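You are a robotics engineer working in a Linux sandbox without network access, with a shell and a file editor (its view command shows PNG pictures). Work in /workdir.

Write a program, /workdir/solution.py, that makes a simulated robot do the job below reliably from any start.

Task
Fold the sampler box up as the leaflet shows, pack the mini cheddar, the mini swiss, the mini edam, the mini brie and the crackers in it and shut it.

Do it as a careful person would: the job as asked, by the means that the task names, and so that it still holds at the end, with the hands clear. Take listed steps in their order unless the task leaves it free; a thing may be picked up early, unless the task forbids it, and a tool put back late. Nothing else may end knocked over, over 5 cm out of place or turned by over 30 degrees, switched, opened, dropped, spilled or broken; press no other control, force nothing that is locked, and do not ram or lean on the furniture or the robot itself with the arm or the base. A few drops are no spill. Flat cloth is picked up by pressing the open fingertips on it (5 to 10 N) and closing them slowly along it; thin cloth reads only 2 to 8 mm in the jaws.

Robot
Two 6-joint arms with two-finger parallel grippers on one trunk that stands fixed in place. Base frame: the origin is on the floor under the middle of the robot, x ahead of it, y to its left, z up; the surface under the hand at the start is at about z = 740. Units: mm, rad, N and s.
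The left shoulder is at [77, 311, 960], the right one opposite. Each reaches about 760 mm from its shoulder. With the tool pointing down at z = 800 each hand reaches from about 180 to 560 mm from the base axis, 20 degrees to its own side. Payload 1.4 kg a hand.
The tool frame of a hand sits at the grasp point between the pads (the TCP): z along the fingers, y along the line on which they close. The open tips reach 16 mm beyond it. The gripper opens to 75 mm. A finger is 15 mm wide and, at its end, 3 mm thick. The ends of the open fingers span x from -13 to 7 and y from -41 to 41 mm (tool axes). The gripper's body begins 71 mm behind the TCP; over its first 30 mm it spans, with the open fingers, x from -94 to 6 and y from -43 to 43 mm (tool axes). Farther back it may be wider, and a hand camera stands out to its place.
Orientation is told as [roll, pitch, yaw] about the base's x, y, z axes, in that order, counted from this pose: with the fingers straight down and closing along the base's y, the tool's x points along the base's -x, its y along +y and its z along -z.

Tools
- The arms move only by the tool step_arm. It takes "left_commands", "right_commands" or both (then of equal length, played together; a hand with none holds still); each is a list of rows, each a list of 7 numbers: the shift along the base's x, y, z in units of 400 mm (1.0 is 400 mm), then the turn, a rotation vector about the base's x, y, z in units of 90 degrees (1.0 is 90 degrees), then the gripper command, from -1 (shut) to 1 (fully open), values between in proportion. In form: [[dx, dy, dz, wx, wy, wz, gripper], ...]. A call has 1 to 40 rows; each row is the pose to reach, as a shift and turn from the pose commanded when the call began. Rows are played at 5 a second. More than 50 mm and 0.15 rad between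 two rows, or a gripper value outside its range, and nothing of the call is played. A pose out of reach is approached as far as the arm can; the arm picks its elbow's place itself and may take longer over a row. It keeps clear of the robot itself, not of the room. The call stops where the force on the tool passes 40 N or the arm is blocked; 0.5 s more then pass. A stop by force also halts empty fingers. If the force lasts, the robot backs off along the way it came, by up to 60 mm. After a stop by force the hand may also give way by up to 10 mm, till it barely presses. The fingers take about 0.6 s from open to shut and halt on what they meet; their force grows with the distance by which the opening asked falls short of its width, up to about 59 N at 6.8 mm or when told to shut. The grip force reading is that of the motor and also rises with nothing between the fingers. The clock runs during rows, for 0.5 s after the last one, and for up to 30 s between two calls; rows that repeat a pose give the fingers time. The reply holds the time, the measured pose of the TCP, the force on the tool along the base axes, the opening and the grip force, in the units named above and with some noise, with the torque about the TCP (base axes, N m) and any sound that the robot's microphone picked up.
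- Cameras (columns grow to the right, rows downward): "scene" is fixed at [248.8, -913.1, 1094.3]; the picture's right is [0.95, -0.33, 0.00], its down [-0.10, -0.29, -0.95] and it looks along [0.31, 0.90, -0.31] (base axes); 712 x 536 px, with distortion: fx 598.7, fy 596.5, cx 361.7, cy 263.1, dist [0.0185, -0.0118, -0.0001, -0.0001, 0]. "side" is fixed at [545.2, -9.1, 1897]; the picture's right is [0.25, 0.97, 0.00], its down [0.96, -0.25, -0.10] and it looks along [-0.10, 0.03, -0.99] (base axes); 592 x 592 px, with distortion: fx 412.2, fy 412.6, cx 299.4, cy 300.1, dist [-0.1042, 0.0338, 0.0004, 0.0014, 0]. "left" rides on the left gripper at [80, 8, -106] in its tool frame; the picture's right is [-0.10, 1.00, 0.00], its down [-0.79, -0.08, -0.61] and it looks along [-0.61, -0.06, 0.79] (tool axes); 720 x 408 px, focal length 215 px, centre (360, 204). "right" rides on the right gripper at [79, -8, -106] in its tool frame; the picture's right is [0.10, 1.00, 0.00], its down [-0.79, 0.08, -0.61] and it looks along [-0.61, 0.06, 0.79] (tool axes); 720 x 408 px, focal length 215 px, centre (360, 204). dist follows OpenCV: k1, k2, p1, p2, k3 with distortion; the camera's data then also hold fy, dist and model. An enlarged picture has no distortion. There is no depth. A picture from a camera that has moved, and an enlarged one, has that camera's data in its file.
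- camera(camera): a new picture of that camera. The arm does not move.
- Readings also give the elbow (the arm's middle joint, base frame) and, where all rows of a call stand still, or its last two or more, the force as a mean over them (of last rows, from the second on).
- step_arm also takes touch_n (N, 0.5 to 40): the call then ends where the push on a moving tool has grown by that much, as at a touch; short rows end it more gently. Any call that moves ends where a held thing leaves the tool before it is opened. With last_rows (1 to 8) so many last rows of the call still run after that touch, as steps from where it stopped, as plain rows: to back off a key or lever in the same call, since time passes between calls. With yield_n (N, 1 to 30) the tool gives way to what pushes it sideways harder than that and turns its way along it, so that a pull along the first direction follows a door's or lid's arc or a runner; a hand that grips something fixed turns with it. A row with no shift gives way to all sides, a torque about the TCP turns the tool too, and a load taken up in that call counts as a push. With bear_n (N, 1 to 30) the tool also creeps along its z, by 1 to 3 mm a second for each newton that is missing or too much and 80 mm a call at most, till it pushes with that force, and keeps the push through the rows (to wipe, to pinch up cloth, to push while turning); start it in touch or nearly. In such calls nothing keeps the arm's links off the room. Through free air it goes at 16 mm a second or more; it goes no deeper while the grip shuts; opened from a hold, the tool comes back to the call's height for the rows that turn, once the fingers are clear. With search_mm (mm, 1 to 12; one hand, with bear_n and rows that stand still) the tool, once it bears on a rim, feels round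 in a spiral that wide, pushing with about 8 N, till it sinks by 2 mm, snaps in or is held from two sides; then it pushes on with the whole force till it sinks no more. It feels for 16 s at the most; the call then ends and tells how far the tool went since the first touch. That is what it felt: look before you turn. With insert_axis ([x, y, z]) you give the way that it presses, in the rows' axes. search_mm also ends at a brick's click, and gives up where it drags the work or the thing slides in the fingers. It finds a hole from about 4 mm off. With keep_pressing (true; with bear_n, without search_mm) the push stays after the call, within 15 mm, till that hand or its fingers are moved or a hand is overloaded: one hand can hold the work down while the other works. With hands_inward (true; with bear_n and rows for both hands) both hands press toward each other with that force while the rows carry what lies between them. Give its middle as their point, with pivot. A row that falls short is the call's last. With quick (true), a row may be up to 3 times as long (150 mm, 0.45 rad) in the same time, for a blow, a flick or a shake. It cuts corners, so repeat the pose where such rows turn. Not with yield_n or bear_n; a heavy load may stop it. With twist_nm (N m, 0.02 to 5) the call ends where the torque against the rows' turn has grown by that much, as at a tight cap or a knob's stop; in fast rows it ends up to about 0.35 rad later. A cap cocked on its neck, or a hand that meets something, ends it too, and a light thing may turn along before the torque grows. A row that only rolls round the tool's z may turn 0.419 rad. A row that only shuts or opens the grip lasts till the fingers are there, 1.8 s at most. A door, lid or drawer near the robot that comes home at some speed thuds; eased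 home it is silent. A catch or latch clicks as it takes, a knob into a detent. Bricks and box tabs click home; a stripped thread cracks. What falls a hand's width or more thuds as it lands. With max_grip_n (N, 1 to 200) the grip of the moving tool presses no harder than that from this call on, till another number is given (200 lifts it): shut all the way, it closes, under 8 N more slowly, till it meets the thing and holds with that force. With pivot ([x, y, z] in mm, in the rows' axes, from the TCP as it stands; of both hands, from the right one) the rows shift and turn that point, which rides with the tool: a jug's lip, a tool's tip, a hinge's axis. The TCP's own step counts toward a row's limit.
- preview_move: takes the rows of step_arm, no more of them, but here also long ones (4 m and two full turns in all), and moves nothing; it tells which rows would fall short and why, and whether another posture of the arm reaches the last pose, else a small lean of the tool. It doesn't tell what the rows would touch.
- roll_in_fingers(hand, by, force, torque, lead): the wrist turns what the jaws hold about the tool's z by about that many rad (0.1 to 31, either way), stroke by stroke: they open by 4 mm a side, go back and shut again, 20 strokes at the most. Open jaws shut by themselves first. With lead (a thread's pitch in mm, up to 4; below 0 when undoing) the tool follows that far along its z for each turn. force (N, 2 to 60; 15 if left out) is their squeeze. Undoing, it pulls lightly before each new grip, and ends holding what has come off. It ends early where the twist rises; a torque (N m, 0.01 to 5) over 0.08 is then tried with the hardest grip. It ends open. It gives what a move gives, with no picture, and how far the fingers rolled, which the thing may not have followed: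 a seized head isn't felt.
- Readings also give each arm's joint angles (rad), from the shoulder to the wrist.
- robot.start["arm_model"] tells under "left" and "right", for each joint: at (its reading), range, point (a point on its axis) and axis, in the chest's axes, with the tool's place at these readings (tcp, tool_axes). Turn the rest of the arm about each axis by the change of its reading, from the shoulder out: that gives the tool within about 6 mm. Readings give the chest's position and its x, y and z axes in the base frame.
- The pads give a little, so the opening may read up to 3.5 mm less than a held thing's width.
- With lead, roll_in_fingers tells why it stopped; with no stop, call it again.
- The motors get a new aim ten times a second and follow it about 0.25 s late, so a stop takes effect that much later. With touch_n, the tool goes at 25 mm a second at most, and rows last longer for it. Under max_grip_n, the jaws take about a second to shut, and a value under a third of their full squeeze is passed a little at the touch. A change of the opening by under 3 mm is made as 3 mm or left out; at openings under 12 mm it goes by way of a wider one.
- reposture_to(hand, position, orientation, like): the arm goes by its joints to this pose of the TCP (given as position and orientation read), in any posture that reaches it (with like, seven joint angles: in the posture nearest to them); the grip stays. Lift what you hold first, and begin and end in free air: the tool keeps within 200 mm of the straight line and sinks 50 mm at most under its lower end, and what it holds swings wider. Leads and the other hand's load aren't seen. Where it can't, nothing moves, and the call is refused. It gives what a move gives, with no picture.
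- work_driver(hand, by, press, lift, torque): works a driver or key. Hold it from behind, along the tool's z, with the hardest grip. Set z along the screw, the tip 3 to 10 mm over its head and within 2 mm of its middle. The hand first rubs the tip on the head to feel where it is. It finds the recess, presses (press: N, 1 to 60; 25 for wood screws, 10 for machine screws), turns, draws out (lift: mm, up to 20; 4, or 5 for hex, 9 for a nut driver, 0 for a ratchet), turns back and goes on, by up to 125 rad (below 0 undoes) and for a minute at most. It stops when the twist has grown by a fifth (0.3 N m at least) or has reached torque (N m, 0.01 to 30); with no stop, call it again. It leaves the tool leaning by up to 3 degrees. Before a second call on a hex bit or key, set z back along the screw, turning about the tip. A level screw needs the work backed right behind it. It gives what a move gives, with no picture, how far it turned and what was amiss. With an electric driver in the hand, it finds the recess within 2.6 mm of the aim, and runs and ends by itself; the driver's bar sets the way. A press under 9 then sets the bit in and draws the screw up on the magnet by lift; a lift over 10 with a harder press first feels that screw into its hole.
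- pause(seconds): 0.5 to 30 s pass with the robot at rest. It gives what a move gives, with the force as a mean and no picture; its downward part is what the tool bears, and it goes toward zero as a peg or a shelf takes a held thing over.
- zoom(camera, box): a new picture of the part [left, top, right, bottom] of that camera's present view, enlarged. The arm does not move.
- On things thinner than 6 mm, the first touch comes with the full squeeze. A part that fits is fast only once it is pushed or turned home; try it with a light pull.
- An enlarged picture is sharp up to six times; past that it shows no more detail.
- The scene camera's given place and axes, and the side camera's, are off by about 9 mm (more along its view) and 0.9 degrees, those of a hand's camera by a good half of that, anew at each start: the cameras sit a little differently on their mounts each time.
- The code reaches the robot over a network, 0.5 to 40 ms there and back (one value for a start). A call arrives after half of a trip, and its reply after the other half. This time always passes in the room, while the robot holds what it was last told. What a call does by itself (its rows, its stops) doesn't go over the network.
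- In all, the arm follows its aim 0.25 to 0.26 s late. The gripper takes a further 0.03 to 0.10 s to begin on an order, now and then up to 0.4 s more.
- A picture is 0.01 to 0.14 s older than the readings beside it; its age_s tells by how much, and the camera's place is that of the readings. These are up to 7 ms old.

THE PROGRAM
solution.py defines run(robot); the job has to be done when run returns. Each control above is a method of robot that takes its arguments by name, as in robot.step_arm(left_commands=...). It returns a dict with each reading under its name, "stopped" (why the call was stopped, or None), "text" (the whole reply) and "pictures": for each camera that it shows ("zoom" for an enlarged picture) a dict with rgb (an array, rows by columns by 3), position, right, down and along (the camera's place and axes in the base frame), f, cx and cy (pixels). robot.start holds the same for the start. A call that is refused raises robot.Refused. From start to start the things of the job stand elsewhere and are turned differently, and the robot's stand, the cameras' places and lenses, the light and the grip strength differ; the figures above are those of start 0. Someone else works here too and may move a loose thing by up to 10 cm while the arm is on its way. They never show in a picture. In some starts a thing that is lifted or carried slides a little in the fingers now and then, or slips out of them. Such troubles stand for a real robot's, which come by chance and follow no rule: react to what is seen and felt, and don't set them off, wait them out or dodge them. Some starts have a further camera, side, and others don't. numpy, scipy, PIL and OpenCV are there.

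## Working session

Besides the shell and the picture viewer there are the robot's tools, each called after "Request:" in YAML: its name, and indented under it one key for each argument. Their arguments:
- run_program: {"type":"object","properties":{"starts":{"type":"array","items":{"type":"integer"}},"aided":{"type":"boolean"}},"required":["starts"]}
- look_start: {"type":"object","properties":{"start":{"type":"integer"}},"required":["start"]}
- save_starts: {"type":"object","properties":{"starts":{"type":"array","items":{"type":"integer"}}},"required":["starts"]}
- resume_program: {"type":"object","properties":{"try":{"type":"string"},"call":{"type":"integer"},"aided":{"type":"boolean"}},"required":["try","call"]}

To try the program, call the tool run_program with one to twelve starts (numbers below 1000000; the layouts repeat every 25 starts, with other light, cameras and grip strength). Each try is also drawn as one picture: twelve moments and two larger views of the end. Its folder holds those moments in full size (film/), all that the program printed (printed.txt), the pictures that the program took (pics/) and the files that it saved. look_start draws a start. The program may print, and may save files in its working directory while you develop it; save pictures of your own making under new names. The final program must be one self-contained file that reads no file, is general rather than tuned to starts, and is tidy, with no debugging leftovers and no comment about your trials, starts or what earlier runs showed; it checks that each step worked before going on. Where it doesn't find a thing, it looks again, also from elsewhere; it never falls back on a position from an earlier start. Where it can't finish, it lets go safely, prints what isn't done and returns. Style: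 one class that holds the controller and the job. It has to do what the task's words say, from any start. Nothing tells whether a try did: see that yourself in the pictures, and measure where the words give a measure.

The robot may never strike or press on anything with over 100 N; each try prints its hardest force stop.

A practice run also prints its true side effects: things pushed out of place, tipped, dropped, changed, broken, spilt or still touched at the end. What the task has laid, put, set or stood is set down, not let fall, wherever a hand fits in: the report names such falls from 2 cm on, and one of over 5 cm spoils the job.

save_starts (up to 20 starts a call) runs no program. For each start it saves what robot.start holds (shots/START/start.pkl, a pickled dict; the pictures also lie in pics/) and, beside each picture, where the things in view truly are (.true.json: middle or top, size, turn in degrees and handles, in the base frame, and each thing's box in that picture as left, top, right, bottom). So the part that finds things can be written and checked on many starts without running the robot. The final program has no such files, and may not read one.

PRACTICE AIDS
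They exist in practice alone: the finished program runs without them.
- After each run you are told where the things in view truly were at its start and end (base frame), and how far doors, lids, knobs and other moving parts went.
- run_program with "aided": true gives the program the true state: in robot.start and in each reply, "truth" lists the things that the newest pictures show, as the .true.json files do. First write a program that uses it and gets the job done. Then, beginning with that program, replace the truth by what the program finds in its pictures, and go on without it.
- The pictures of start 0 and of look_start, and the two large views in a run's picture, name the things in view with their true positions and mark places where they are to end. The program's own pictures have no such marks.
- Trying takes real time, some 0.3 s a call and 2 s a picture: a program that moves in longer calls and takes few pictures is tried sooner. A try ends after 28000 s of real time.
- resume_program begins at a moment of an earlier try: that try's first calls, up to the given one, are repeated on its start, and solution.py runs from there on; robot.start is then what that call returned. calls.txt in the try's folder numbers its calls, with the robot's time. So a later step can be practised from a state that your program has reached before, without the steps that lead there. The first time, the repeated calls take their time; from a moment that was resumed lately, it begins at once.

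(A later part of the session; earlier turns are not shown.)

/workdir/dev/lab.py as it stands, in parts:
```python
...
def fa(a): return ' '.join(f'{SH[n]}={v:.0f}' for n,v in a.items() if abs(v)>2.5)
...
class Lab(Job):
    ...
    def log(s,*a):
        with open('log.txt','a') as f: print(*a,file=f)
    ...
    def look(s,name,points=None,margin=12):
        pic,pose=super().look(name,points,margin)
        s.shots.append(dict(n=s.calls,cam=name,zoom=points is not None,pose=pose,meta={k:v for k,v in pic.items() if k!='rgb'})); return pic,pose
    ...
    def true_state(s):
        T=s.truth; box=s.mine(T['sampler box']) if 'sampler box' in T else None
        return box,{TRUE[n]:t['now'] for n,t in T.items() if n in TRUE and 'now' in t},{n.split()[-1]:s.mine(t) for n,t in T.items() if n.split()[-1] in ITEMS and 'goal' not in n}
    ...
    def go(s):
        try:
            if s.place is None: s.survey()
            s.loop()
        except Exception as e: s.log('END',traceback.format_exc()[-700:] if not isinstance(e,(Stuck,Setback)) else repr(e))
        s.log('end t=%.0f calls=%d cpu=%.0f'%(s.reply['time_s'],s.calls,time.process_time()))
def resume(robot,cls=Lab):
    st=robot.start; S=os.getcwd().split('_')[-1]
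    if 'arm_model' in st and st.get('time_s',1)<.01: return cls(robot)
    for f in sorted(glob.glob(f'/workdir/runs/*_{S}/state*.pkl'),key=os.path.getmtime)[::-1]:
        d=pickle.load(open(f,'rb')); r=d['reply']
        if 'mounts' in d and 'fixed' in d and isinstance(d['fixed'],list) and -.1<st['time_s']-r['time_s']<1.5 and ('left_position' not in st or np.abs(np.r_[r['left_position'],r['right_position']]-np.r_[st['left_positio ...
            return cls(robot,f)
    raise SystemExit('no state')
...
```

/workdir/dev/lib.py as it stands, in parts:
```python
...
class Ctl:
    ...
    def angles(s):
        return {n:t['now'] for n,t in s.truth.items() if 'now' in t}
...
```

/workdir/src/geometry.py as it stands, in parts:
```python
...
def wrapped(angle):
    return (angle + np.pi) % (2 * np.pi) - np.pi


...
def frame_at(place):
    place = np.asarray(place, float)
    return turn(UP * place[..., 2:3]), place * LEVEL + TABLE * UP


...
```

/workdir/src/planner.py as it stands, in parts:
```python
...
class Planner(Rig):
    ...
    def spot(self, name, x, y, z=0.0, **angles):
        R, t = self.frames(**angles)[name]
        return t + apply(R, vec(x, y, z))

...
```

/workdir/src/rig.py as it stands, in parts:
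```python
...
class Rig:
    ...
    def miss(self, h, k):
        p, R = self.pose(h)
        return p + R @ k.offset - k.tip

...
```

```bash
cd /workdir && grep -n "def " dev/job.py dev/plan.py dev/pack.py | head -80
```

```text
dev/job.py:10:def spread(values, weight=0.0, best=0.0):
dev/job.py:14:def best_of(options):
dev/job.py:18:def rest_angle(folded):
dev/job.py:25:    def crease(self, name, along, **angles):
dev/job.py:31:    def pin_options(self, h, panel, spots, force, blocks):
dev/job.py:34:        def family(spot, heading, pitch):
dev/job.py:44:    def pinch_options(self, h, name, top):
dev/job.py:49:        def family(along, flip, pitch):
dev/job.py:53:            def reach(angle):
dev/job.py:58:            def pose(angle, lift, force, outer_force, gap=None, since=0, **more):
dev/job.py:64:            def nip(since, angles):
dev/job.py:80:    def edge_key(self, name, edge, angles, R, gap, touch, force, depth, clear=0.0, step=6.0, slope=0.0):
dev/job.py:92:    def fold_options(self, h, name, top):
dev/job.py:98:        def family(along, flip, skew, lean, pitch):
dev/job.py:102:            def pose(angle, force, **more):
dev/job.py:108:            def need(angle):
dev/job.py:121:    def ear_options(self, h, name, top):
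dev/job.py:126:        def family(lean, pitch, flip, skew):
dev/job.py:131:            def pose(angle, wall, clear=3.0, force=0.0, **more):
dev/job.py:137:            def pinch(angle, gap, **more):
dev/job.py:155:    def roll_options(self, h):
dev/job.py:161:        def family(flip, lean, pitch, along):
dev/job.py:164:            def raising(front, bend, force, gap=3, clear=0, **more):
dev/job.py:169:            def rolling(over, force=8.0, **more):
dev/job.py:179:            def astride(gap, height=19.0, force=0.0, **more):
dev/job.py:197:    def roll(self):
dev/job.py:200:        def cost(stroke, pin):
dev/job.py:214:    def press_tabs(self,stroke,pin):
dev/job.py:225:    def prop_options(self, h):
dev/job.py:229:        def family(sx, flip, pitch, along):
dev/job.py:232:            def pose(back, gap=3, **more):
dev/job.py:244:    def swing_options(self, h, top):
dev/job.py:248:        def family(along, flip, skew, lean, pitch):
dev/job.py:249:            def pose(back, lid, **more):
dev/job.py:264:    def tuck_options(self, h):
dev/job.py:268:        def family(along, flip, pitch, slant):
dev/job.py:269:            def on_lid(lid, flap, behind, slant, clear=0.0, force=0.0, **more):
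dev/job.py:274:            def on_flap(lid, flap, reach, force, clear):
dev/job.py:290:    def brace_options(self, h, along):
dev/job.py:295:        def family(tilt, spin, skew):
dev/job.py:303:    def plan_shut(self):
dev/job.py:313:    def shut(self):
dev/job.py:331:    def tuck(self, swing, tuck, brace):
dev/job.py:344:    def prop_lid(self):
dev/job.py:355:    def swing_lid(self, top):
dev/job.py:361:    def begin(self, option):
dev/job.py:369:    def withdraw(self, h, shift=(0, 0, 65), gap=None):
dev/job.py:375:    def stand_by(self, *hands):
dev/job.py:379:    def release(self, stroke, pin):
dev/job.py:384:    def lift(self, name, top=48):
dev/job.py:405:    def pinned(self, tag, strokes, panel, spots, cost=None, force=24.0):
dev/job.py:418:    def fold(self, name, top):
dev/job.py:424:        def cost(stroke, pin):
dev/job.py:437:    def fold_ear(self, name, top):
dev/job.py:447:    def shift_box(self, goal):
dev/job.py:453:        def family(along, flip, pitch):
dev/job.py:454:            def astride(i, gap, **more):
dev/job.py:475:    def drag(self, goal, force=7.0):
dev/job.py:483:            def family(x, y, heading, pitch):
dev/job.py:509:def raised(k, height, shift=0.0, step=18.0):
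dev/job.py:513:def pushing(k, share):
dev/plan.py:7:def panel_frames(place, angles):
dev/plan.py:18:def finger_balls():
dev/plan.py:33:def hand_balls(p, R, gap):
dev/plan.py:41:def block_room(block, centres, radii):
dev/plan.py:48:def panel_block(name, frame):
dev/plan.py:53:def key(point, axes, gap, push=(0, 0, 0), step=6.0, touch=(0, 0), angles=None, couple=0.0, opening=None):
dev/plan.py:61:def hand_axes(closing, lean=0.0, pitch=0.0, flip=1, skew=0.0):
dev/plan.py:68:def low_corner(pitch):
dev/plan.py:76:    def frames(self, **angles):
dev/plan.py:79:    def spot(self, name, x, y, z=0.0, **angles):
dev/plan.py:83:    def rate(self, h, strokes, touched=(), blocks=(), pressed=()):
dev/plan.py:107:    def options(self, h, family, choices, touched=(), keep=40, blocks=(), pressed=()):
dev/plan.py:119:    def swept(self, keys):
dev/plan.py:130:    def best_pair(self, movers, holders, cost=None):
dev/plan.py:149:    def path_for(self, h, keys):
dev/plan.py:163:    def miss(self, h, k):
dev/plan.py:167:    def follow(self, strokes, hold=0, every=0, unloaded=False, most=7.0, patience=0, **options):
dev/plan.py:188:    def settle(self, h, k, tolerance=1.0, tries=4, unloaded=True, most=7.0):
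dev/plan.py:196:    def transit_room(self, h, q, gap):
```

```bash
cd /workdir && sed -n 44,79p dev/job.py; sed -n 121,224p dev/job.py; sed -n 384,446p dev/job.py
```

```text
    def pinch_options(self, h, name, top):
        """One fingertip holds the card down by a crease, the other nips the panel's edge and lifts it, twice."""
        length, (first, last) = FLAT_FOLDS[name.strip("+-")]
        inside, wide = 12.0, length + 22

        def family(along, flip, pitch):
            origin, out, up = hinges[along]
            touch, inner = (low_corner(pitch), -flip), origin - inside * out + 2.5 * up

            def reach(angle):
                c, s = np.cos(rad(angle)), np.sin(rad(angle))
                span = origin + (length * c + 0.5 * s) * out + (length * s - 0.5 * c) * up - inner
                return span, np.degrees(np.arctan2(span @ up, span @ out))

            def pose(angle, lift, force, outer_force, gap=None, since=0, **more):
                span, slope = reach(angle)
                R = hand_axes(out, reach(since)[1] - reach(0)[1] - slope, pitch, flip)
                return key(inner + lift * up, R, gap or np.linalg.norm(span), -(force + outer_force) * up, touch=touch,
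                           angles={name: angle}, couple=np.cross(span, -outer_force * up), **more)

            def nip(since, angles):
                return ([pose(0, 0, 22, 5, wide), pose(0, 0, 22, 5, opening=0)]
                        + [pose(a, 0, 28, -min((a - since) / 15, 1) * CREASE_MOMENT / length, since=since, opening=0) for a in angles]
                        + [pose(angles[-1] / 2, 0, 15, 0, since=since, opening=0), pose(angles[-1] / 2, 0, 4, 0, wide, since)])

            return ([pose(0, 65, 0, 0, wide), pose(0, 6, 0, 0, wide, step=10), pose(0, -2, 0, 0, wide, step=3)]
                    + nip(0, (1.5, 3, 5, 7, 9, 12, 15, 18, 22)) + nip(6, np.r_[8, 10, 13, 17, np.linspace(22, top, 5)])
                    + [pose(top / 2, 65, 0, 0, wide, 6, step=18)])

        hinges = {along: self.crease(name, along) for along in np.linspace(first, last, 5)}
        hinges = {along: (origin, out, up) for along, (origin, out, up) in hinges.items()
                  if (origin - inside * out)[0] > self.table_edge + 10
                  and not (origin + (length + 16) * out)[0] < self.table_edge < (origin + length * out)[0] + 4}
        return self.options(h, family, {"along": spread(hinges, 0.001), "flip": spread((1, -1)),
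                                        "pitch": spread((-15, 0, 15, 30), 0.03)}, (name, PANELS[name].parent, "front"))

    def ear_options(self, h, name, top):
        """One finger sweeps an ear inward; the other, outside the wall, pinches it on to top degrees."""
        side, sx, sy = PANELS[name].parent, (1 if "+" in name else -1), (1 if "b" in name else -1)
        out = self.crease(side, 0)[1]

        def family(lean, pitch, flip, skew):
            R = hand_axes(out, lean, pitch, flip, skew)
            leading = R[:, 0] @ self.frames()["base"][0][:, 1] * sy < 0
            touch, wall = (5 if leading else min(-18 + 0.4 * pitch, -5), -flip), 90 - lean

            def pose(angle, wall, clear=3.0, force=0.0, **more):
                angles, gap = {name: angle, side: wall}, np.interp(angle, [0, 90], [20, 58])
                axes, origin = self.frames(**angles)[name]
                point = origin + axes @ [sx * np.interp(angle, [10, 80], [120, 129]), sy * np.interp(angle, [25, 95], [148, 132]), -CARD / 2 - clear]
                return key(point, R, gap, force * axes[:, 2], touch=touch, angles=angles, **more)

            def pinch(angle, gap, **more):
                axes, origin = self.frames(**{side: wall})[side]
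                point = origin + axes @ [sx * 129.0, sy * (98.2 - 34 * abs(np.cos(rad(angle)))), -CARD / 2]
                return key(point, R, gap, touch=(touch[0], flip), angles={name: angle, side: wall}, **more)

            rest, first = self.angles[side], self.angles[name]
            near = pose(first, rest, clear=24, step=9)
            closed = 2 * CARD + 34 * np.sin(rad(top))
            away = raised(pinch(120, 75, step=10), 0, 20 * out)
            return ([raised(near, 50), near, pose(first, rest, clear=9)]
                    + [pose(angle, min(rest + 3, 88), clear=np.interp(angle, [0, 90, 120], [9, 4, 0]), force=1.2, step=7)
                       for angle in (first / 2 + 5, 15, 30, 45, 60, 80, 100, 120)]
                    + [pinch(125, 36), pinch(top, closed, opening=0 if top > 160 else None),
                       pinch(120, 40), away, raised(away, 50)])

        return self.options(h, family, {"lean": spread((-10, 0, 10, 20), 0.02, 15), "pitch": spread((-15, 0, 15, 30), 0.015),
                                        "flip": spread((1, -1)), "skew": spread((-15, 0, 15), 0.04)}, (name, side))

    def roll_options(self, h):
        """The rear finger raises the front wall and rolls the inner wall over; the palm then presses its tabs home."""
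        out = self.crease("front", 0)[1]
        start = {name: self.angles[name] for name in ("front", "top", "inner")}
        frame = box_frame(self.place)[0]

        def family(flip, lean, pitch, along):
            along = along * np.sign(hand_axes(out, flip=flip)[:, 0] @ frame[:, 0])

            def raising(front, bend, force, gap=3, clear=0, **more):
                angles = {"front": front, "top": start["top"] + bend, "inner": start["inner"] + bend}
                return self.edge_key("inner", (along, -214.0), angles, hand_axes(out, lean, pitch, flip), gap,
                                     (low_corner(pitch), -flip), force, np.interp(front, [5, 40], [depth, 21]), clear + 3, slope=-17, **more)

            def rolling(over, force=8.0, **more):
                c, s, reach = np.cos(rad(over)), np.sin(rad(over)), np.interp(over, [30, 90, 130, 165], [30, 32, 34, 36])
                rear = np.array([-99.5 + reach * s - 3 * c, 60.5 + reach * c + 3 * s]) + [np.interp(over, [90, 180], [-1.5, 3]), 0]
                span = rear - [-103.1 - np.interp(over, [30, 60, 95], [45, 12, 0]), min(40, rear[1])]
                tilt, heel = min(np.degrees(np.arctan2(span[1], span[0])), lean), np.interp(over, [60, 140], [pitch, PALM_PITCH])
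                push = frame @ [0, np.interp(over, [30, 70, 110, 150], [0.6, 0, 0, 0.3]), -np.interp(over, [30, 70, 110, 170], [0.6, 1, 1, 0.6])]
                return key(self.spot("base", along, rear[0], rear[1] - CARD / 2), hand_axes(out, tilt, heel, flip),
                           min(span[0] / np.cos(rad(tilt)), 72), force * push, touch=(0, -flip),
                           angles={"front": 90, "top": 15, "inner": over - 15}, **more)

            def astride(gap, height=19.0, force=0.0, **more):
                R = hand_axes(out, 0, PALM_PITCH, flip)
                return key(self.spot("base", along, -98.3, height), R, gap, -force * UP, couple=np.cross(R @ PALM, -force * UP),
                           angles={"front": 90, "top": 90, "inner": 90}, **more)

            edge = self.spot("inner", 0, -212.6, -CARD / 2)
            depth = np.clip(edge[2] - TABLE - 5, 3, 10)
            near = raising(start["front"], 0, 0, clear=9, step=10)
            return ([raised(near, 65), near, raising(start["front"], 0, 0, step=4)]
                    + [raising(front, min(front / 2, 7), min(front / 10, 1) * 3, step=8) for front in (5, 12, 25)]
                    + [raising(front, 7, 3, gap, step=10) for front, gap in ((40, 20), (60, 40), (78, 55))]
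                    + [rolling(over) for over in (30, 45, 60, 75, 90, 105, 120, 135, 150, 162)]
                    + [astride(9, force=3, opening=0), astride(9, force=35, opening=0), astride(9, opening=0),
                       astride(36, 24), astride(36, 90, step=15)])

        return self.options(h, family, {"flip": spread((1, -1)), "lean": spread((28, 35), 0.03, 35), "along": spread((40, 55), 0.01, 40),
                                        "pitch": spread((-20, -8, 8), 0.02, -8)}, pressed=("front", "top", "inner", "fear+", "fear-"))

    def roll(self):
        spots = {(x, y): 0.004 * y for x in (-55, -25, 0, 25, 55) for y in (20, 40, 60)}

        def cost(stroke, pin):
            tip = box_frame(self.place)[0][:, 0] @ (stroke.keys[2].p - self.spot("base", 0, 0))
            return 0.5 * ((tip - pin.pick["spot"][0]) / 60) ** 2

        stroke, pin = self.pinned("roll", self.roll_options, "base", spots, cost)
        h, keys = stroke.hand, stroke.keys
        self.run_keys(h, keys[2:6], 0)
        self.run_keys(h, keys[6:9], self.watch and 3, every=2)
        self.run_keys(h, keys[9:-5], self.watch, every=2, patience=1, max_grip_n=30)
        self.trim[h] = np.zeros(6)
        self.run_keys(h, keys[-5:-4], self.watch and 1, hold=3)
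        self.keep=(stroke,pin); self.save()
        self.press_tabs(stroke,pin)

    def press_tabs(self,stroke,pin):
        h, keys = stroke.hand, stroke.keys
        self.run_keys(h, keys[-5:-4], self.watch and 1, hold=2, max_grip_n=12)
        for k in (pushing(keys[-4], 1.0), keys[-3]):
            with suppress(Setback):
                self.follow({h: [k]}, 2)
            self.say(self.force(h))
        self.probe(h, keys[-3])
        self.run_keys(h, keys[-2:], 0)
        self.release(stroke, pin)

    def lift(self, name, top=48):
        stroke = best_of([o for h in HANDS for o in self.pinch_options(h, name, top)])
        self.chosen("lift " + name, stroke)
        h = stroke.hand
        self.begin(stroke)
        self.follow({h: stroke.keys[2:3]})
        for attempt in range(4):
            keys = stroke.keys[16:29] if attempt else stroke.keys[3:16]
            self.follow({h: keys[:1]}, 1)
            self.follow({h: keys[1:2]}, 4, max_grip_n=15)
            self.say("  nipped", self.gap(h), keys[1].gap)
            self.follow({h: keys[2:-2]})
            held = self.gap(h) > FLAT_FOLDS[name.strip("+-")][0] - 10
            if self.watch: self.probe(h, keys[-3])
            self.follow({h: keys[-2:]}, 1)
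            if attempt and held:
                break
        self.follow({h: stroke.keys[-1:]})
        self.angles[name] = rest_angle(top)
        self.stand_by(h)

    def pinned(self, tag, strokes, panel, spots, cost=None, force=24.0):
        """The best stroke, of either hand, with the other hand holding the panel down."""
        pairs = []
        for h in HANDS:
            options = strokes(h)
            pairs.append(self.best_pair(options, options and self.pin_options(OTHER[h], panel, spots, force, self.swept(options[0].keys)), cost))
        score, stroke, pin = max(pairs, key=lambda pair: pair[0])
        self.chosen(f"{tag} {score:.1f}", stroke, pin)
        self.travel(pin.hand, pin.q[0], pin.keys[0].gap)
        self.follow({pin.hand: pin.keys[1:]})
        self.begin(stroke)
        return stroke, pin

    def fold(self, name, top):
        panel = PANELS[name]
        across, middle = np.cross(UP, panel.axis)[:2], np.array([0, 251.0 * (panel.parent == "lid")])
        spots = {tuple(int(v) for v in middle + a * across + b * np.abs(panel.axis[:2])): 0.002 * (10 - a)
                 for a in (-55, -20, 10) for b in (-70, -35, 0, 35, 70)}

        def cost(stroke, pin):
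            return 0.5 * ((stroke.pick["along"] - np.abs(panel.axis[:2]) @ pin.pick["spot"]) / 90) ** 2

        stroke, pin = self.pinned("fold " + name, lambda h: self.fold_options(h, name, top), panel.parent, spots, cost)
        self.run_keys(stroke.hand, stroke.keys[2:7], 0)
        self.run_keys(stroke.hand, stroke.keys[7:-7], 2*self.watch, every=2, patience=2)
        self.run_keys(stroke.hand, stroke.keys[-7:-4], self.watch and 1, every=2, most=10, patience=2)
        self.settle(stroke.hand, stroke.keys[-5], 2.5, 2, False, 10)
        self.probe(stroke.hand, stroke.keys[-5])
        self.run_keys(stroke.hand, stroke.keys[-4:], 0, every=2)
        self.angles[name] = rest_angle(top)
        self.release(stroke, pin)

    def fold_ear(self, name, top):
        way = 1 if "b" in name else -1
        spots = {(x, way * y): 0.4 * ((y - 120) / 90) ** 2 for x in (-50, 0, 50) for y in (-20, 20, 60, 115)}
        stroke, pin = self.pinned("ear " + name, lambda h: self.ear_options(h, name, top), "base", spots)
        self.run_keys(stroke.hand, stroke.keys[2:-4], self.watch, every=2, patience=1, most=4)
        self.run_keys(stroke.hand, stroke.keys[-4:-3], self.watch, hold=3, max_grip_n=7)
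        self.run_keys(stroke.hand, stroke.keys[-3:], self.watch)
        self.angles[name] = rest_angle(top)
        self.release(stroke, pin)
```

View /workdir/runs/076_start22/film.png

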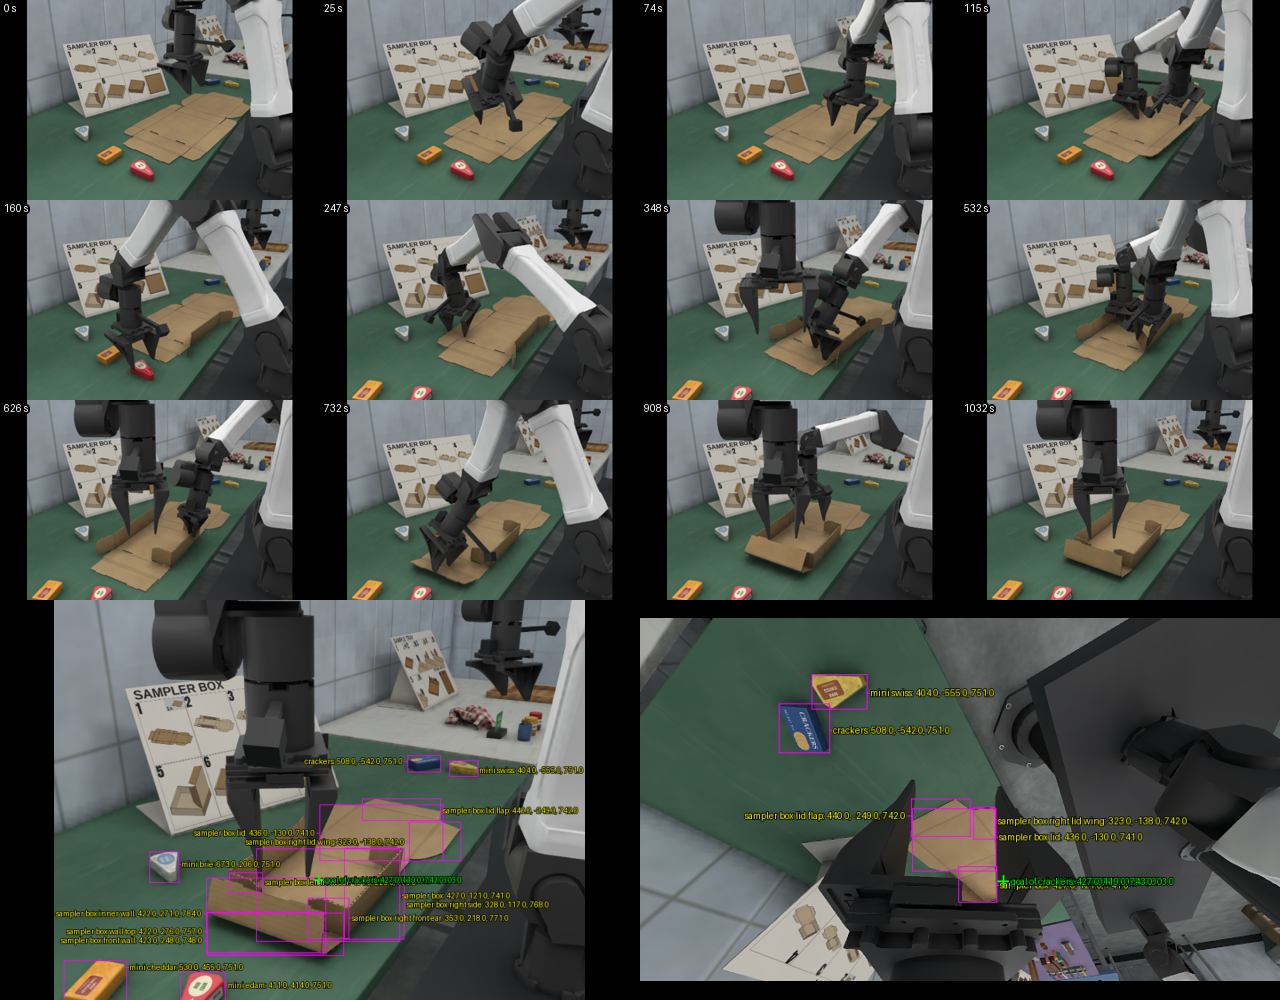

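```bash
cd /workdir && cat dev/montage.py dev/crop.py | head -40; cat >> dev/lab.py <<'E'
class Watch(Lab):
    """Pictures and truth after each follow() of the named methods."""
    watch=(); chunk=2; cams=('scene',); around=None; names=None
    def peek(s,tag,k=None,h=None):
        s.truth={}
        c=s.around(s) if s.around else s.spot('base',0,0); pts=c+s.span*np.vstack([np.eye(3),-np.eye(3)])*[1,1,.5]
        for name in s.cams: pic,_=s.look(name,pts); cv2.imwrite(f'w{s.calls:04d}_{name}.png',pic['rgb'][...,::-1])
        s.look('side',pts)
        box,a,_=s.true_state(); A=frame_at(s.place)[0]; m=s.miss(h,k)@A if k else ''
        d='' if box is None else np.r_[((box-s.place)*LEVEL)@A[:,:2],np.degrees(wrapped(box[2]-s.place[2]))]
        s.log('    ',s.calls,tag,fa({n:v for n,v in a.items() if s.names is None or n in s.names}),'box',d,'miss',m,'F',np.array(s.reply[h+'_contact_force'])@A,'gap %.1f/%.0f'%(s.gap(h),s.reply[h+'_finger_force']),*s.notes); s.notes=[]
    span=130
    def follow(s,strokes,hold=0,*a,**o):
        names=[f.name for f in traceback.extract_stack()]
        if names[-2] not in s.watch: return super().follow(strokes,hold,*a,**o)
        n=max(map(len,strokes.values()))
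        for i in range(0,n,s.chunk):
            part={h:k[i:i+s.chunk] or k[-1:] for h,k in strokes.items()}; h=next(iter(part))
            try: super().follow(part,hold*(i+s.chunk>=n),*a,**o)
            finally: s.peek('want '+fa({n:float(np.squeeze(v)) for n,v in part[h][-1].angles.items()})+' |',part[h][-1],h)
E
cat > solution.py <<'E'
import sys
sys.path.insert(0,'/workdir/dev')
from lab import *
def run(robot):
    c=resume(robot,Watch); c.watch=('roll',); c.around=lambda s:s.spot('base',0,-100,40); c.names=(*ROLLED,*EARS[:2],*SIDES); n=c.calls
    c.stop_after=lambda s:s.calls>n+5
    c.go()
E
```

```text
import sys, cv2, numpy as np
def montage(files, cols, w=None, labels=None):
    ims=[cv2.imread(f) if isinstance(f,str) else f for f in files]
    if w is None: w=ims[0].shape[1]
    ims=[cv2.resize(i,(w,int(i.shape[0]*w/i.shape[1])),interpolation=cv2.INTER_AREA if w<i.shape[1] else cv2.INTER_CUBIC) for i in ims]
    h=max(i.shape[0] for i in ims)
    rows=(len(ims)+cols-1)//cols
    out=np.zeros((rows*h,cols*w,3),np.uint8)
    for k,i in enumerate(ims):
        i=i.copy()
        if labels: cv2.putText(i,str(labels[k]),(4,16),cv2.FONT_HERSHEY_SIMPLEX,0.5,(0,255,255),1)
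        out[k//cols*h:k//cols*h+i.shape[0],k%cols*w:k%cols*w+w]=i
    return out
if __name__=='__main__':
    out,cols,w=sys.argv[1],int(sys.argv[2]),int(sys.argv[3])
    fs=sys.argv[4:]
    cv2.imwrite(out,montage(fs,cols,w,[f[-28:] for f in fs]))
import sys,cv2,numpy as np
# crop.py cols width frac files...  -> dev/m.png (central crop, tight tiles)
cols,w,fr=int(sys.argv[1]),int(sys.argv[2]),float(sys.argv[3]); T=[]
for f in sys.argv[4:]:
    im=cv2.imread(f); H,W=im.shape[:2]; a=min(W,int(W*fr)); b=min(H,int(a*.75)); im=im[(H-b)//2:(H+b)//2,(W-a)//2:(W+a)//2]
    im=cv2.resize(im,(w,int(w*b/a)),interpolation=cv2.INTER_AREA); t=np.zeros((int(w*.75),w,3),np.uint8); t[:im.shape[0]]=im[:t.shape[0]]
    cv2.putText(t,f.split('/')[-1][:-4],(3,12),0,.4,(0,255,255)); T.append(t)
while len(T)%cols: T.append(T[0]*0)
cv2.imwrite('/workdir/dev/m.png',np.vstack([np.hstack(T[i:i+cols]) for i in range(0,len(T),cols)]))
```

Request:
resume_program:
  try: "076_start22"
  call: 1079
  aided: true

```text
start 22: the program ran to its end; ended at 799 s after 0 calls; force stops 0; side effects: none; picture: runs/077_start22/film.png
truly, at the start (base frame, mm): sampler box middle [417.0, -21.0, 741.0], turned 174.0 degrees; mini cheddar middle [511.0, 260.0, 751.0], turned 85.0 degrees; sampler box inside top [417.0, -23.0, 743.0], turned 174.0 degrees; mini swiss middle [404.0, -555.0, 751.0], turned -16.0 degrees; mini edam middle [383.0, 271.0, 751.0], turned -17.0 degrees; mini brie middle [673.0, 206.0, 751.0], turned -32.0 degrees; crackers middle [508.0, -542.0, 751.0], turned 56.0 degrees; sampler box right front ear middle [307.0, 118.0, 741.0], turned to -0.0 degrees (shut 90.0, open 0.0); sampler box right side middle [294.0, -9.0, 741.0], turned to 0.0 degrees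 (shut 90.0, open 0.0); sampler box front wall middle [430.0, 107.0, 741.0], turned to -0.0 degrees (shut 90.0, open 0.0); sampler box wall top middle [432.0, 136.0, 741.0], turned to -0.0 degrees (shut 90.0, open 0.0); sampler box inner wall middle [435.0, 166.0, 741.0], turned to 0.0 degrees (shut 90.0, open 0.0); sampler box lid flap middle [380.0, -389.0, 741.0], turned to 0.0 degrees (shut 90.0, open 0.0); sampler box right back ear middle [282.0, -136.0, 741.0], turned to 0.0 degrees (shut 90.0, open 0.0); sampler box left front ear middle [552.0, 94.0, 741.0], turned to -0.0 degrees (shut 90.0, open 0.0); sampler box left side middle [539.0, -33.0, 741.0], turned to 0.0 degrees (shut 90.0, open 0.0)
truly, at the end (base frame, mm): sampler box middle [433.0, 117.0, 742.0], turned -179.0 degrees; mini cheddar middle [530.0, 455.0, 751.0], turned 108.0 degrees; sampler box inside top [433.0, 115.0, 743.0], turned -179.0 degrees; mini swiss middle [404.0, -555.0, 751.0], turned -16.0 degrees; mini edam middle [411.0, 414.0, 751.0], turned -73.0 degrees; mini brie middle [673.0, 206.0, 751.0], turned -32.0 degrees; crackers middle [508.0, -542.0, 751.0], turned 56.0 degrees; sampler box inner wall middle [429.0, 303.0, 749.0], turned to 16.6 degrees (shut 90.0, open 0.0); sampler box right front ear middle [360.0, 215.0, 771.0], turned to 87.3 degrees (shut 90.0, open 0.0); sampler box wall top middle [430.0, 275.0, 742.0], turned to -0.0 degrees (shut 90.0, open 0.0); sampler box lid flap middle [439.0, -253.0, 742.0], turned to 0.0 degrees (shut 90.0, open 0.0); sampler box front wall middle [430.0, 245.0, 742.0], turned to 0.0 degrees (shut 90.0, open 0.0); sampler box right lid wing middle [324.0, -140.0, 742.0], turned to 0.0 degrees (shut 90.0, open 0.0); sampler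 box left front ear middle [499.0, 218.0, 769.0], turned to 86.7 degrees (shut 90.0, open 0.0); sampler box right side middle [333.0, 115.0, 768.0], turned to 82.9 degrees (shut 90.0, open 0.0); sampler box lid middle [437.0, -134.0, 741.0], turned to 0.0 degrees (shut 90.0, open 0.0)
truly, parts that move: sampler box right front ear turns from 90 (shut) to 0 (open) degrees: -0 at the start, -58.9 to 172 on the way, 87.3 at the end; sampler box right side turns from 90 (shut) to 0 (open) degrees: 0 at the start, 0 to 155 on the way, 82.9 at the end; sampler box front wall turns from 90 (shut) to 0 (open) degrees: -0 at the start, -0.1 to 0.3 on the way, 0 at the end; sampler box wall top turns from 90 (shut) to 0 (open) degrees: -0 at the start, -0 to 11.9 on the way, -0 at the end; sampler box inner wall turns from 90 (shut) to 0 (open) degrees: 0 at the start, -0.1 to 40.3 on the way, 16.6 at the end; sampler box lid flap turns from 90 (shut) to 0 (open) degrees: 0 at the start, 0 to 0 on the way, 0 at the end; sampler box right back ear turns from 90 (shut) to 0 (open) degrees: 0 at the start, -58.9 to 172 on the way, 86.5 at the end; sampler box left front ear turns from 90 (shut) to 0 (open) degrees: -0 at the start, -63.8 to 172 on the way, 86.7 at the end
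```

```bash
cd /workdir; ls runs/077_start22; cat runs/077_start22/printed.txt; ls runs/076_start22 | head -50; sed -n 1076,1083p runs/076_start22/calls.txt | cut -c1-150
```

```text
calls.txt
film
film.png
log.txt
printed.txt
solution.py
state1079.pkl
calls.txt
film
film.png
log.txt
moves.pkl
obs.pkl
pics
printed.txt
solution.py
state1005.pkl
state101.pkl
state1040.pkl
state1079.pkl
state1168.pkl
state1247.pkl
state1338.pkl
state1429.pkl
state172.pkl
state217.pkl
state254.pkl
state287.pkl
state326.pkl
state405.pkl
state466.pkl
state501.pkl
state560.pkl
state60.pkl
state621.pkl
state652.pkl
state721.pkl
state786.pkl
state813.pkl
state854.pkl
state921.pkl
state962.pkl
1076 795.2 s preview_move
1077 796.5 s step_arm
1078 796.5 s preview_move
1079 799.4 s step_arm
1080 799.5 s zoom
1081 799.5 s zoom
1082 799.5 s zoom
1083 799.5 s zoom
```

```bash
cd /workdir && cat runs/077_start22/log.txt
```

```text
END Traceback (most recent call last):
  File "/workdir/dev/lab.py", line 97, in go
    s.loop()
    ~~~~~~^^
  File "/workdir/src/job.py", line 389, in loop
    if not self.work():
           ~~~~~~~~~^^
  File "/workdir/dev/lab.py", line 91, in work
    s.mark=s.calls; s.save()
                    ~~~~~~^^
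  File "/workdir/dev/lab.py", line 39, in save
    pickle.dump({k:v for k,v in s.__dict__.items() if k not in('robot','stop_after','rich','aided')},open(f'state{s.calls}.pkl','wb'))
    ~~~~~~~~~~~^^^^^^^^^^^^^^^^^^^^^^^^^^^^^^^^^^^^^^^^^^^^^^^^^^^^^^^^^^^^^^^^^^^^^^^^^^^^^^^^^^^^^^^^^^^^^^^^^^^^^^^^^^^^^^^^^^^^^^^
AttributeError: Can't get local object 'run.<locals>.<lambda>'

end t=799 calls=1079 cpu=1
```

```bash
cd /workdir && rm runs/077_start22/state1079.pkl && sed -i "s/if k not in('robot','stop_after','rich','aided')}/if k not in('robot','stop_after','rich','aided','around','watch','names','cams','chunk','span')}/" dev/lab.py
```

```text
(no output)
```

Request:
resume_program:
  try: "076_start22"
  call: 1079
  aided: true

```text
start 22: the program ran to its end; ended at 866 s after 127 calls; force stops 1, the hardest at 43 N; side effects: none; picture: runs/078_start22/film.png
truly, at the start (base frame, mm): sampler box middle [417.0, -21.0, 741.0], turned 174.0 degrees; mini cheddar middle [511.0, 260.0, 751.0], turned 85.0 degrees; sampler box inside top [417.0, -23.0, 743.0], turned 174.0 degrees; mini swiss middle [404.0, -555.0, 751.0], turned -16.0 degrees; mini edam middle [383.0, 271.0, 751.0], turned -17.0 degrees; mini brie middle [673.0, 206.0, 751.0], turned -32.0 degrees; crackers middle [508.0, -542.0, 751.0], turned 56.0 degrees; sampler box right front ear middle [307.0, 118.0, 741.0], turned to -0.0 degrees (shut 90.0, open 0.0); sampler box right side middle [294.0, -9.0, 741.0], turned to 0.0 degrees (shut 90.0, open 0.0); sampler box front wall middle [430.0, 107.0, 741.0], turned to -0.0 degrees (shut 90.0, open 0.0); sampler box wall top middle [432.0, 136.0, 741.0], turned to -0.0 degrees (shut 90.0, open 0.0); sampler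 box inner wall middle [435.0, 166.0, 741.0], turned to 0.0 degrees (shut 90.0, open 0.0); sampler box lid flap middle [380.0, -389.0, 741.0], turned to 0.0 degrees (shut 90.0, open 0.0); sampler box right back ear middle [282.0, -136.0, 741.0], turned to 0.0 degrees (shut 90.0, open 0.0); sampler box left front ear middle [552.0, 94.0, 741.0], turned to -0.0 degrees (shut 90.0, open 0.0); sampler box left side middle [539.0, -33.0, 741.0], turned to 0.0 degrees (shut 90.0, open 0.0)
truly, at the end (base frame, mm): sampler box middle [428.0, 122.0, 741.0], turned -179.0 degrees; mini cheddar middle [530.0, 455.0, 751.0], turned 108.0 degrees; sampler box inside top [428.0, 121.0, 743.0], turned -179.0 degrees; mini swiss middle [404.0, -555.0, 751.0], turned -16.0 degrees; mini edam middle [411.0, 414.0, 751.0], turned -73.0 degrees; mini brie middle [673.0, 206.0, 751.0], turned -32.0 degrees; crackers middle [508.0, -542.0, 751.0], turned 56.0 degrees; sampler box wall top middle [424.0, 257.0, 787.0], turned to 36.3 degrees (shut 90.0, open 0.0); sampler box right front ear middle [355.0, 220.0, 770.0], turned to 87.7 degrees (shut 90.0, open 0.0); sampler box inner wall middle [425.0, 232.0, 798.0], turned to 74.4 degrees (shut 90.0, open 0.0); sampler box front wall middle [424.0, 240.0, 763.0], turned to 52.1 degrees (shut 90.0, open 0.0); sampler box lid flap middle [437.0, -247.0, 741.0], turned to 0.0 degrees (shut 90.0, open 0.0); sampler box left front ear middle [493.0, 224.0, 769.0], turned to 87.0 degrees (shut 90.0, open 0.0); sampler box right lid wing middle [321.0, -135.0, 742.0], turned to 0.0 degrees (shut 90.0, open 0.0); sampler box right side middle [329.0, 120.0, 768.0], turned to 85.2 degrees (shut 90.0, open 0.0); sampler box lid middle [434.0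, -129.0, 742.0], turned to -0.0 degrees (shut 90.0, open 0.0)
truly, parts that move: sampler box right front ear turns from 90 (shut) to 0 (open) degrees: -0 at the start, -0 to 91 on the way, 87.7 at the end; sampler box right side turns from 90 (shut) to 0 (open) degrees: 0 at the start, 0 to 88.3 on the way, 85.2 at the end; sampler box front wall turns from 90 (shut) to 0 (open) degrees: -0 at the start, -0 to 90.5 on the way, 52.1 at the end; sampler box wall top turns from 90 (shut) to 0 (open) degrees: -0 at the start, -0 to 69.6 on the way, 36.3 at the end; sampler box inner wall turns from 90 (shut) to 0 (open) degrees: 0 at the start, 0 to 127.2 on the way, 74.4 at the end; sampler box lid flap turns from 90 (shut) to 0 (open) degrees: 0 at the start, 0 to 0 on the way, 0 at the end; sampler box right back ear turns from 90 (shut) to 0 (open) degrees: 0 at the start, 0 to 86.5 on the way, 85.4 at the end; sampler box left front ear turns from 90 (shut) to 0 (open) degrees: -0 at the start, -0 to 90.3 on the way, 87 at the end
```

```bash
cd /workdir; cut -c1-260 runs/078_start22/log.txt; python dev/crop.py 4 360 0.9 $(ls runs/078_start22/w*_scene.png | tail -n 12)
```

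```text
   -> (430,115,181) off [0. 2. 0.] inner=17 s+=83 fe+=87 be+=87 s-=84 fe-=87 be-=97 
@1079 t=799 roll the front wall 3.2 l1.1 fli=1,lea=28,off=55,pit=-8 | r1.2 spo=[25_40],hea=48,pit=0
     1110 want front=5 inner=19 | inner=19 s+=83 front=3 fe+=87 s-=89 box [0. 0. 0.] miss [-1.7 -2.2 -4.2] F [-0.9 -2.8 -1.2] gap 3.8/0
     1114 want front=25 top=7 inner=24 | inner=36 s+=83 top=11 fe+=87 front=13 s-=89 box [0. 0. 0.] miss [-1.4 -2.1 -1.2] F [-1.4 -3.9  0. ] gap 3.6/0
     1122 want front=60 top=7 inner=24 | inner=53 top=14 fe+=87 s+=83 front=44 s-=89 fe-=87 box [0. 0. 0.] miss [-1.   3.5  0.2] F [-2.7 -3.4  0.2] gap 39.9/0
     1126 want front=78 top=7 inner=24 | inner=52 fe+=87 top=14 s+=83 front=63 s-=88 fe-=87 box [0. 0. 0.] miss [-1.5  2.4 -0.9] F [-1.1 -3.3  2.3] gap 55.3/0
     1136 want front=90 top=15 inner=30 | fe+=87 inner=59 top=14 front=76 s+=83 s-=88 fe-=88 box [0. 0. 0.] miss [-0.5 -2.1 -0.9] F [ 4.3 -1.4  4. ] gap 56.4/0
     1146 want front=90 top=15 inner=60 | fe+=88 top=14 inner=81 front=79 s+=83 fe-=89 s-=88 box [0. 0. 0.] miss [-0.9 -4.7 -3.7] F [ 5.5 -1.5  3. ] gap 44.6/0
     1154 want front=90 top=15 inner=90 | fe+=89 top=13 inner=96 front=88 s+=83 fe-=90 s-=88 box [0. 0. 0.] miss [-1.2 -1.   0.5] F [ 3.8 -1.9  5.3] gap 38.6/3
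     1164 want front=90 top=15 inner=120 | fe+=91 top=14 inner=119 front=90 s+=84 fe-=90 s-=88 box [0. 0. 0.] miss [-1.2  0.6  2.9] F [ 2.8 -5.5  6.4] gap 29.6/5 [1158 STOP row 3 (left hand): the held thing left the tool; the commanded pose is now the measu]
     1178 want front=90 top=15 inner=147 | fe+=90 top=23 inner=127 front=90 s+=86 fe-=90 s-=88 box [0. 0. 0.] miss [ 0.3  1.7 11.7] F [-3.  -6.1 18.8] gap 20.7/10 [1168 STOP row 1 (left hand): the held thing left the tool; the commanded pose is now the measu]
     1182 want front=90 top=90 inner=90 | fe+=90 top=40 inner=126 front=90 s+=87 fe-=90 s-=88 box [0. 0. 0.] miss [-1.2  3.2 15.8] F [-3.3  0.6 11.5] gap 13.3/24
     1186 want front=90 top=90 inner=90 | fe+=90 top=45 inner=123 front=90 s+=87 fe-=90 s-=88 box [0. 0. 0.] miss [-1.   2.4 14.9] F [-3.1  0.2 10.9] gap 12.5/8
     1190 want front=90 top=90 inner=90 | fe+=90 inner=108 front=90 top=70 s+=88 fe-=90 s-=88 box [0. 0. 0.] miss [3.8 0.5 1.4] F [3.7 1.1 7.1] gap 10.4/7 [1188 STOP row 7 (left hand): the force on the tool passed its limit at 43 N (the readings are ]
     1194 want front=90 top=90 inner=90 | fe+=90 inner=112 front=90 top=68 s+=88 fe-=90 s-=88 box [0. 0. 0.] miss [ 4.  -0.1  1.7] F [-2.7  1.4  2.4] gap 9.1/9
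     1198 want front=90 top=90 inner=90 | inner=74 fe+=88 top=36 front=52 s+=85 s-=88 fe-=87 box [ 4.9 -5.1  0. ] miss [  4.7  -2.9 -10. ] F [0.5 0.3 0.1] gap 36.1/0
end t=866 calls=1206 cpu=2
```

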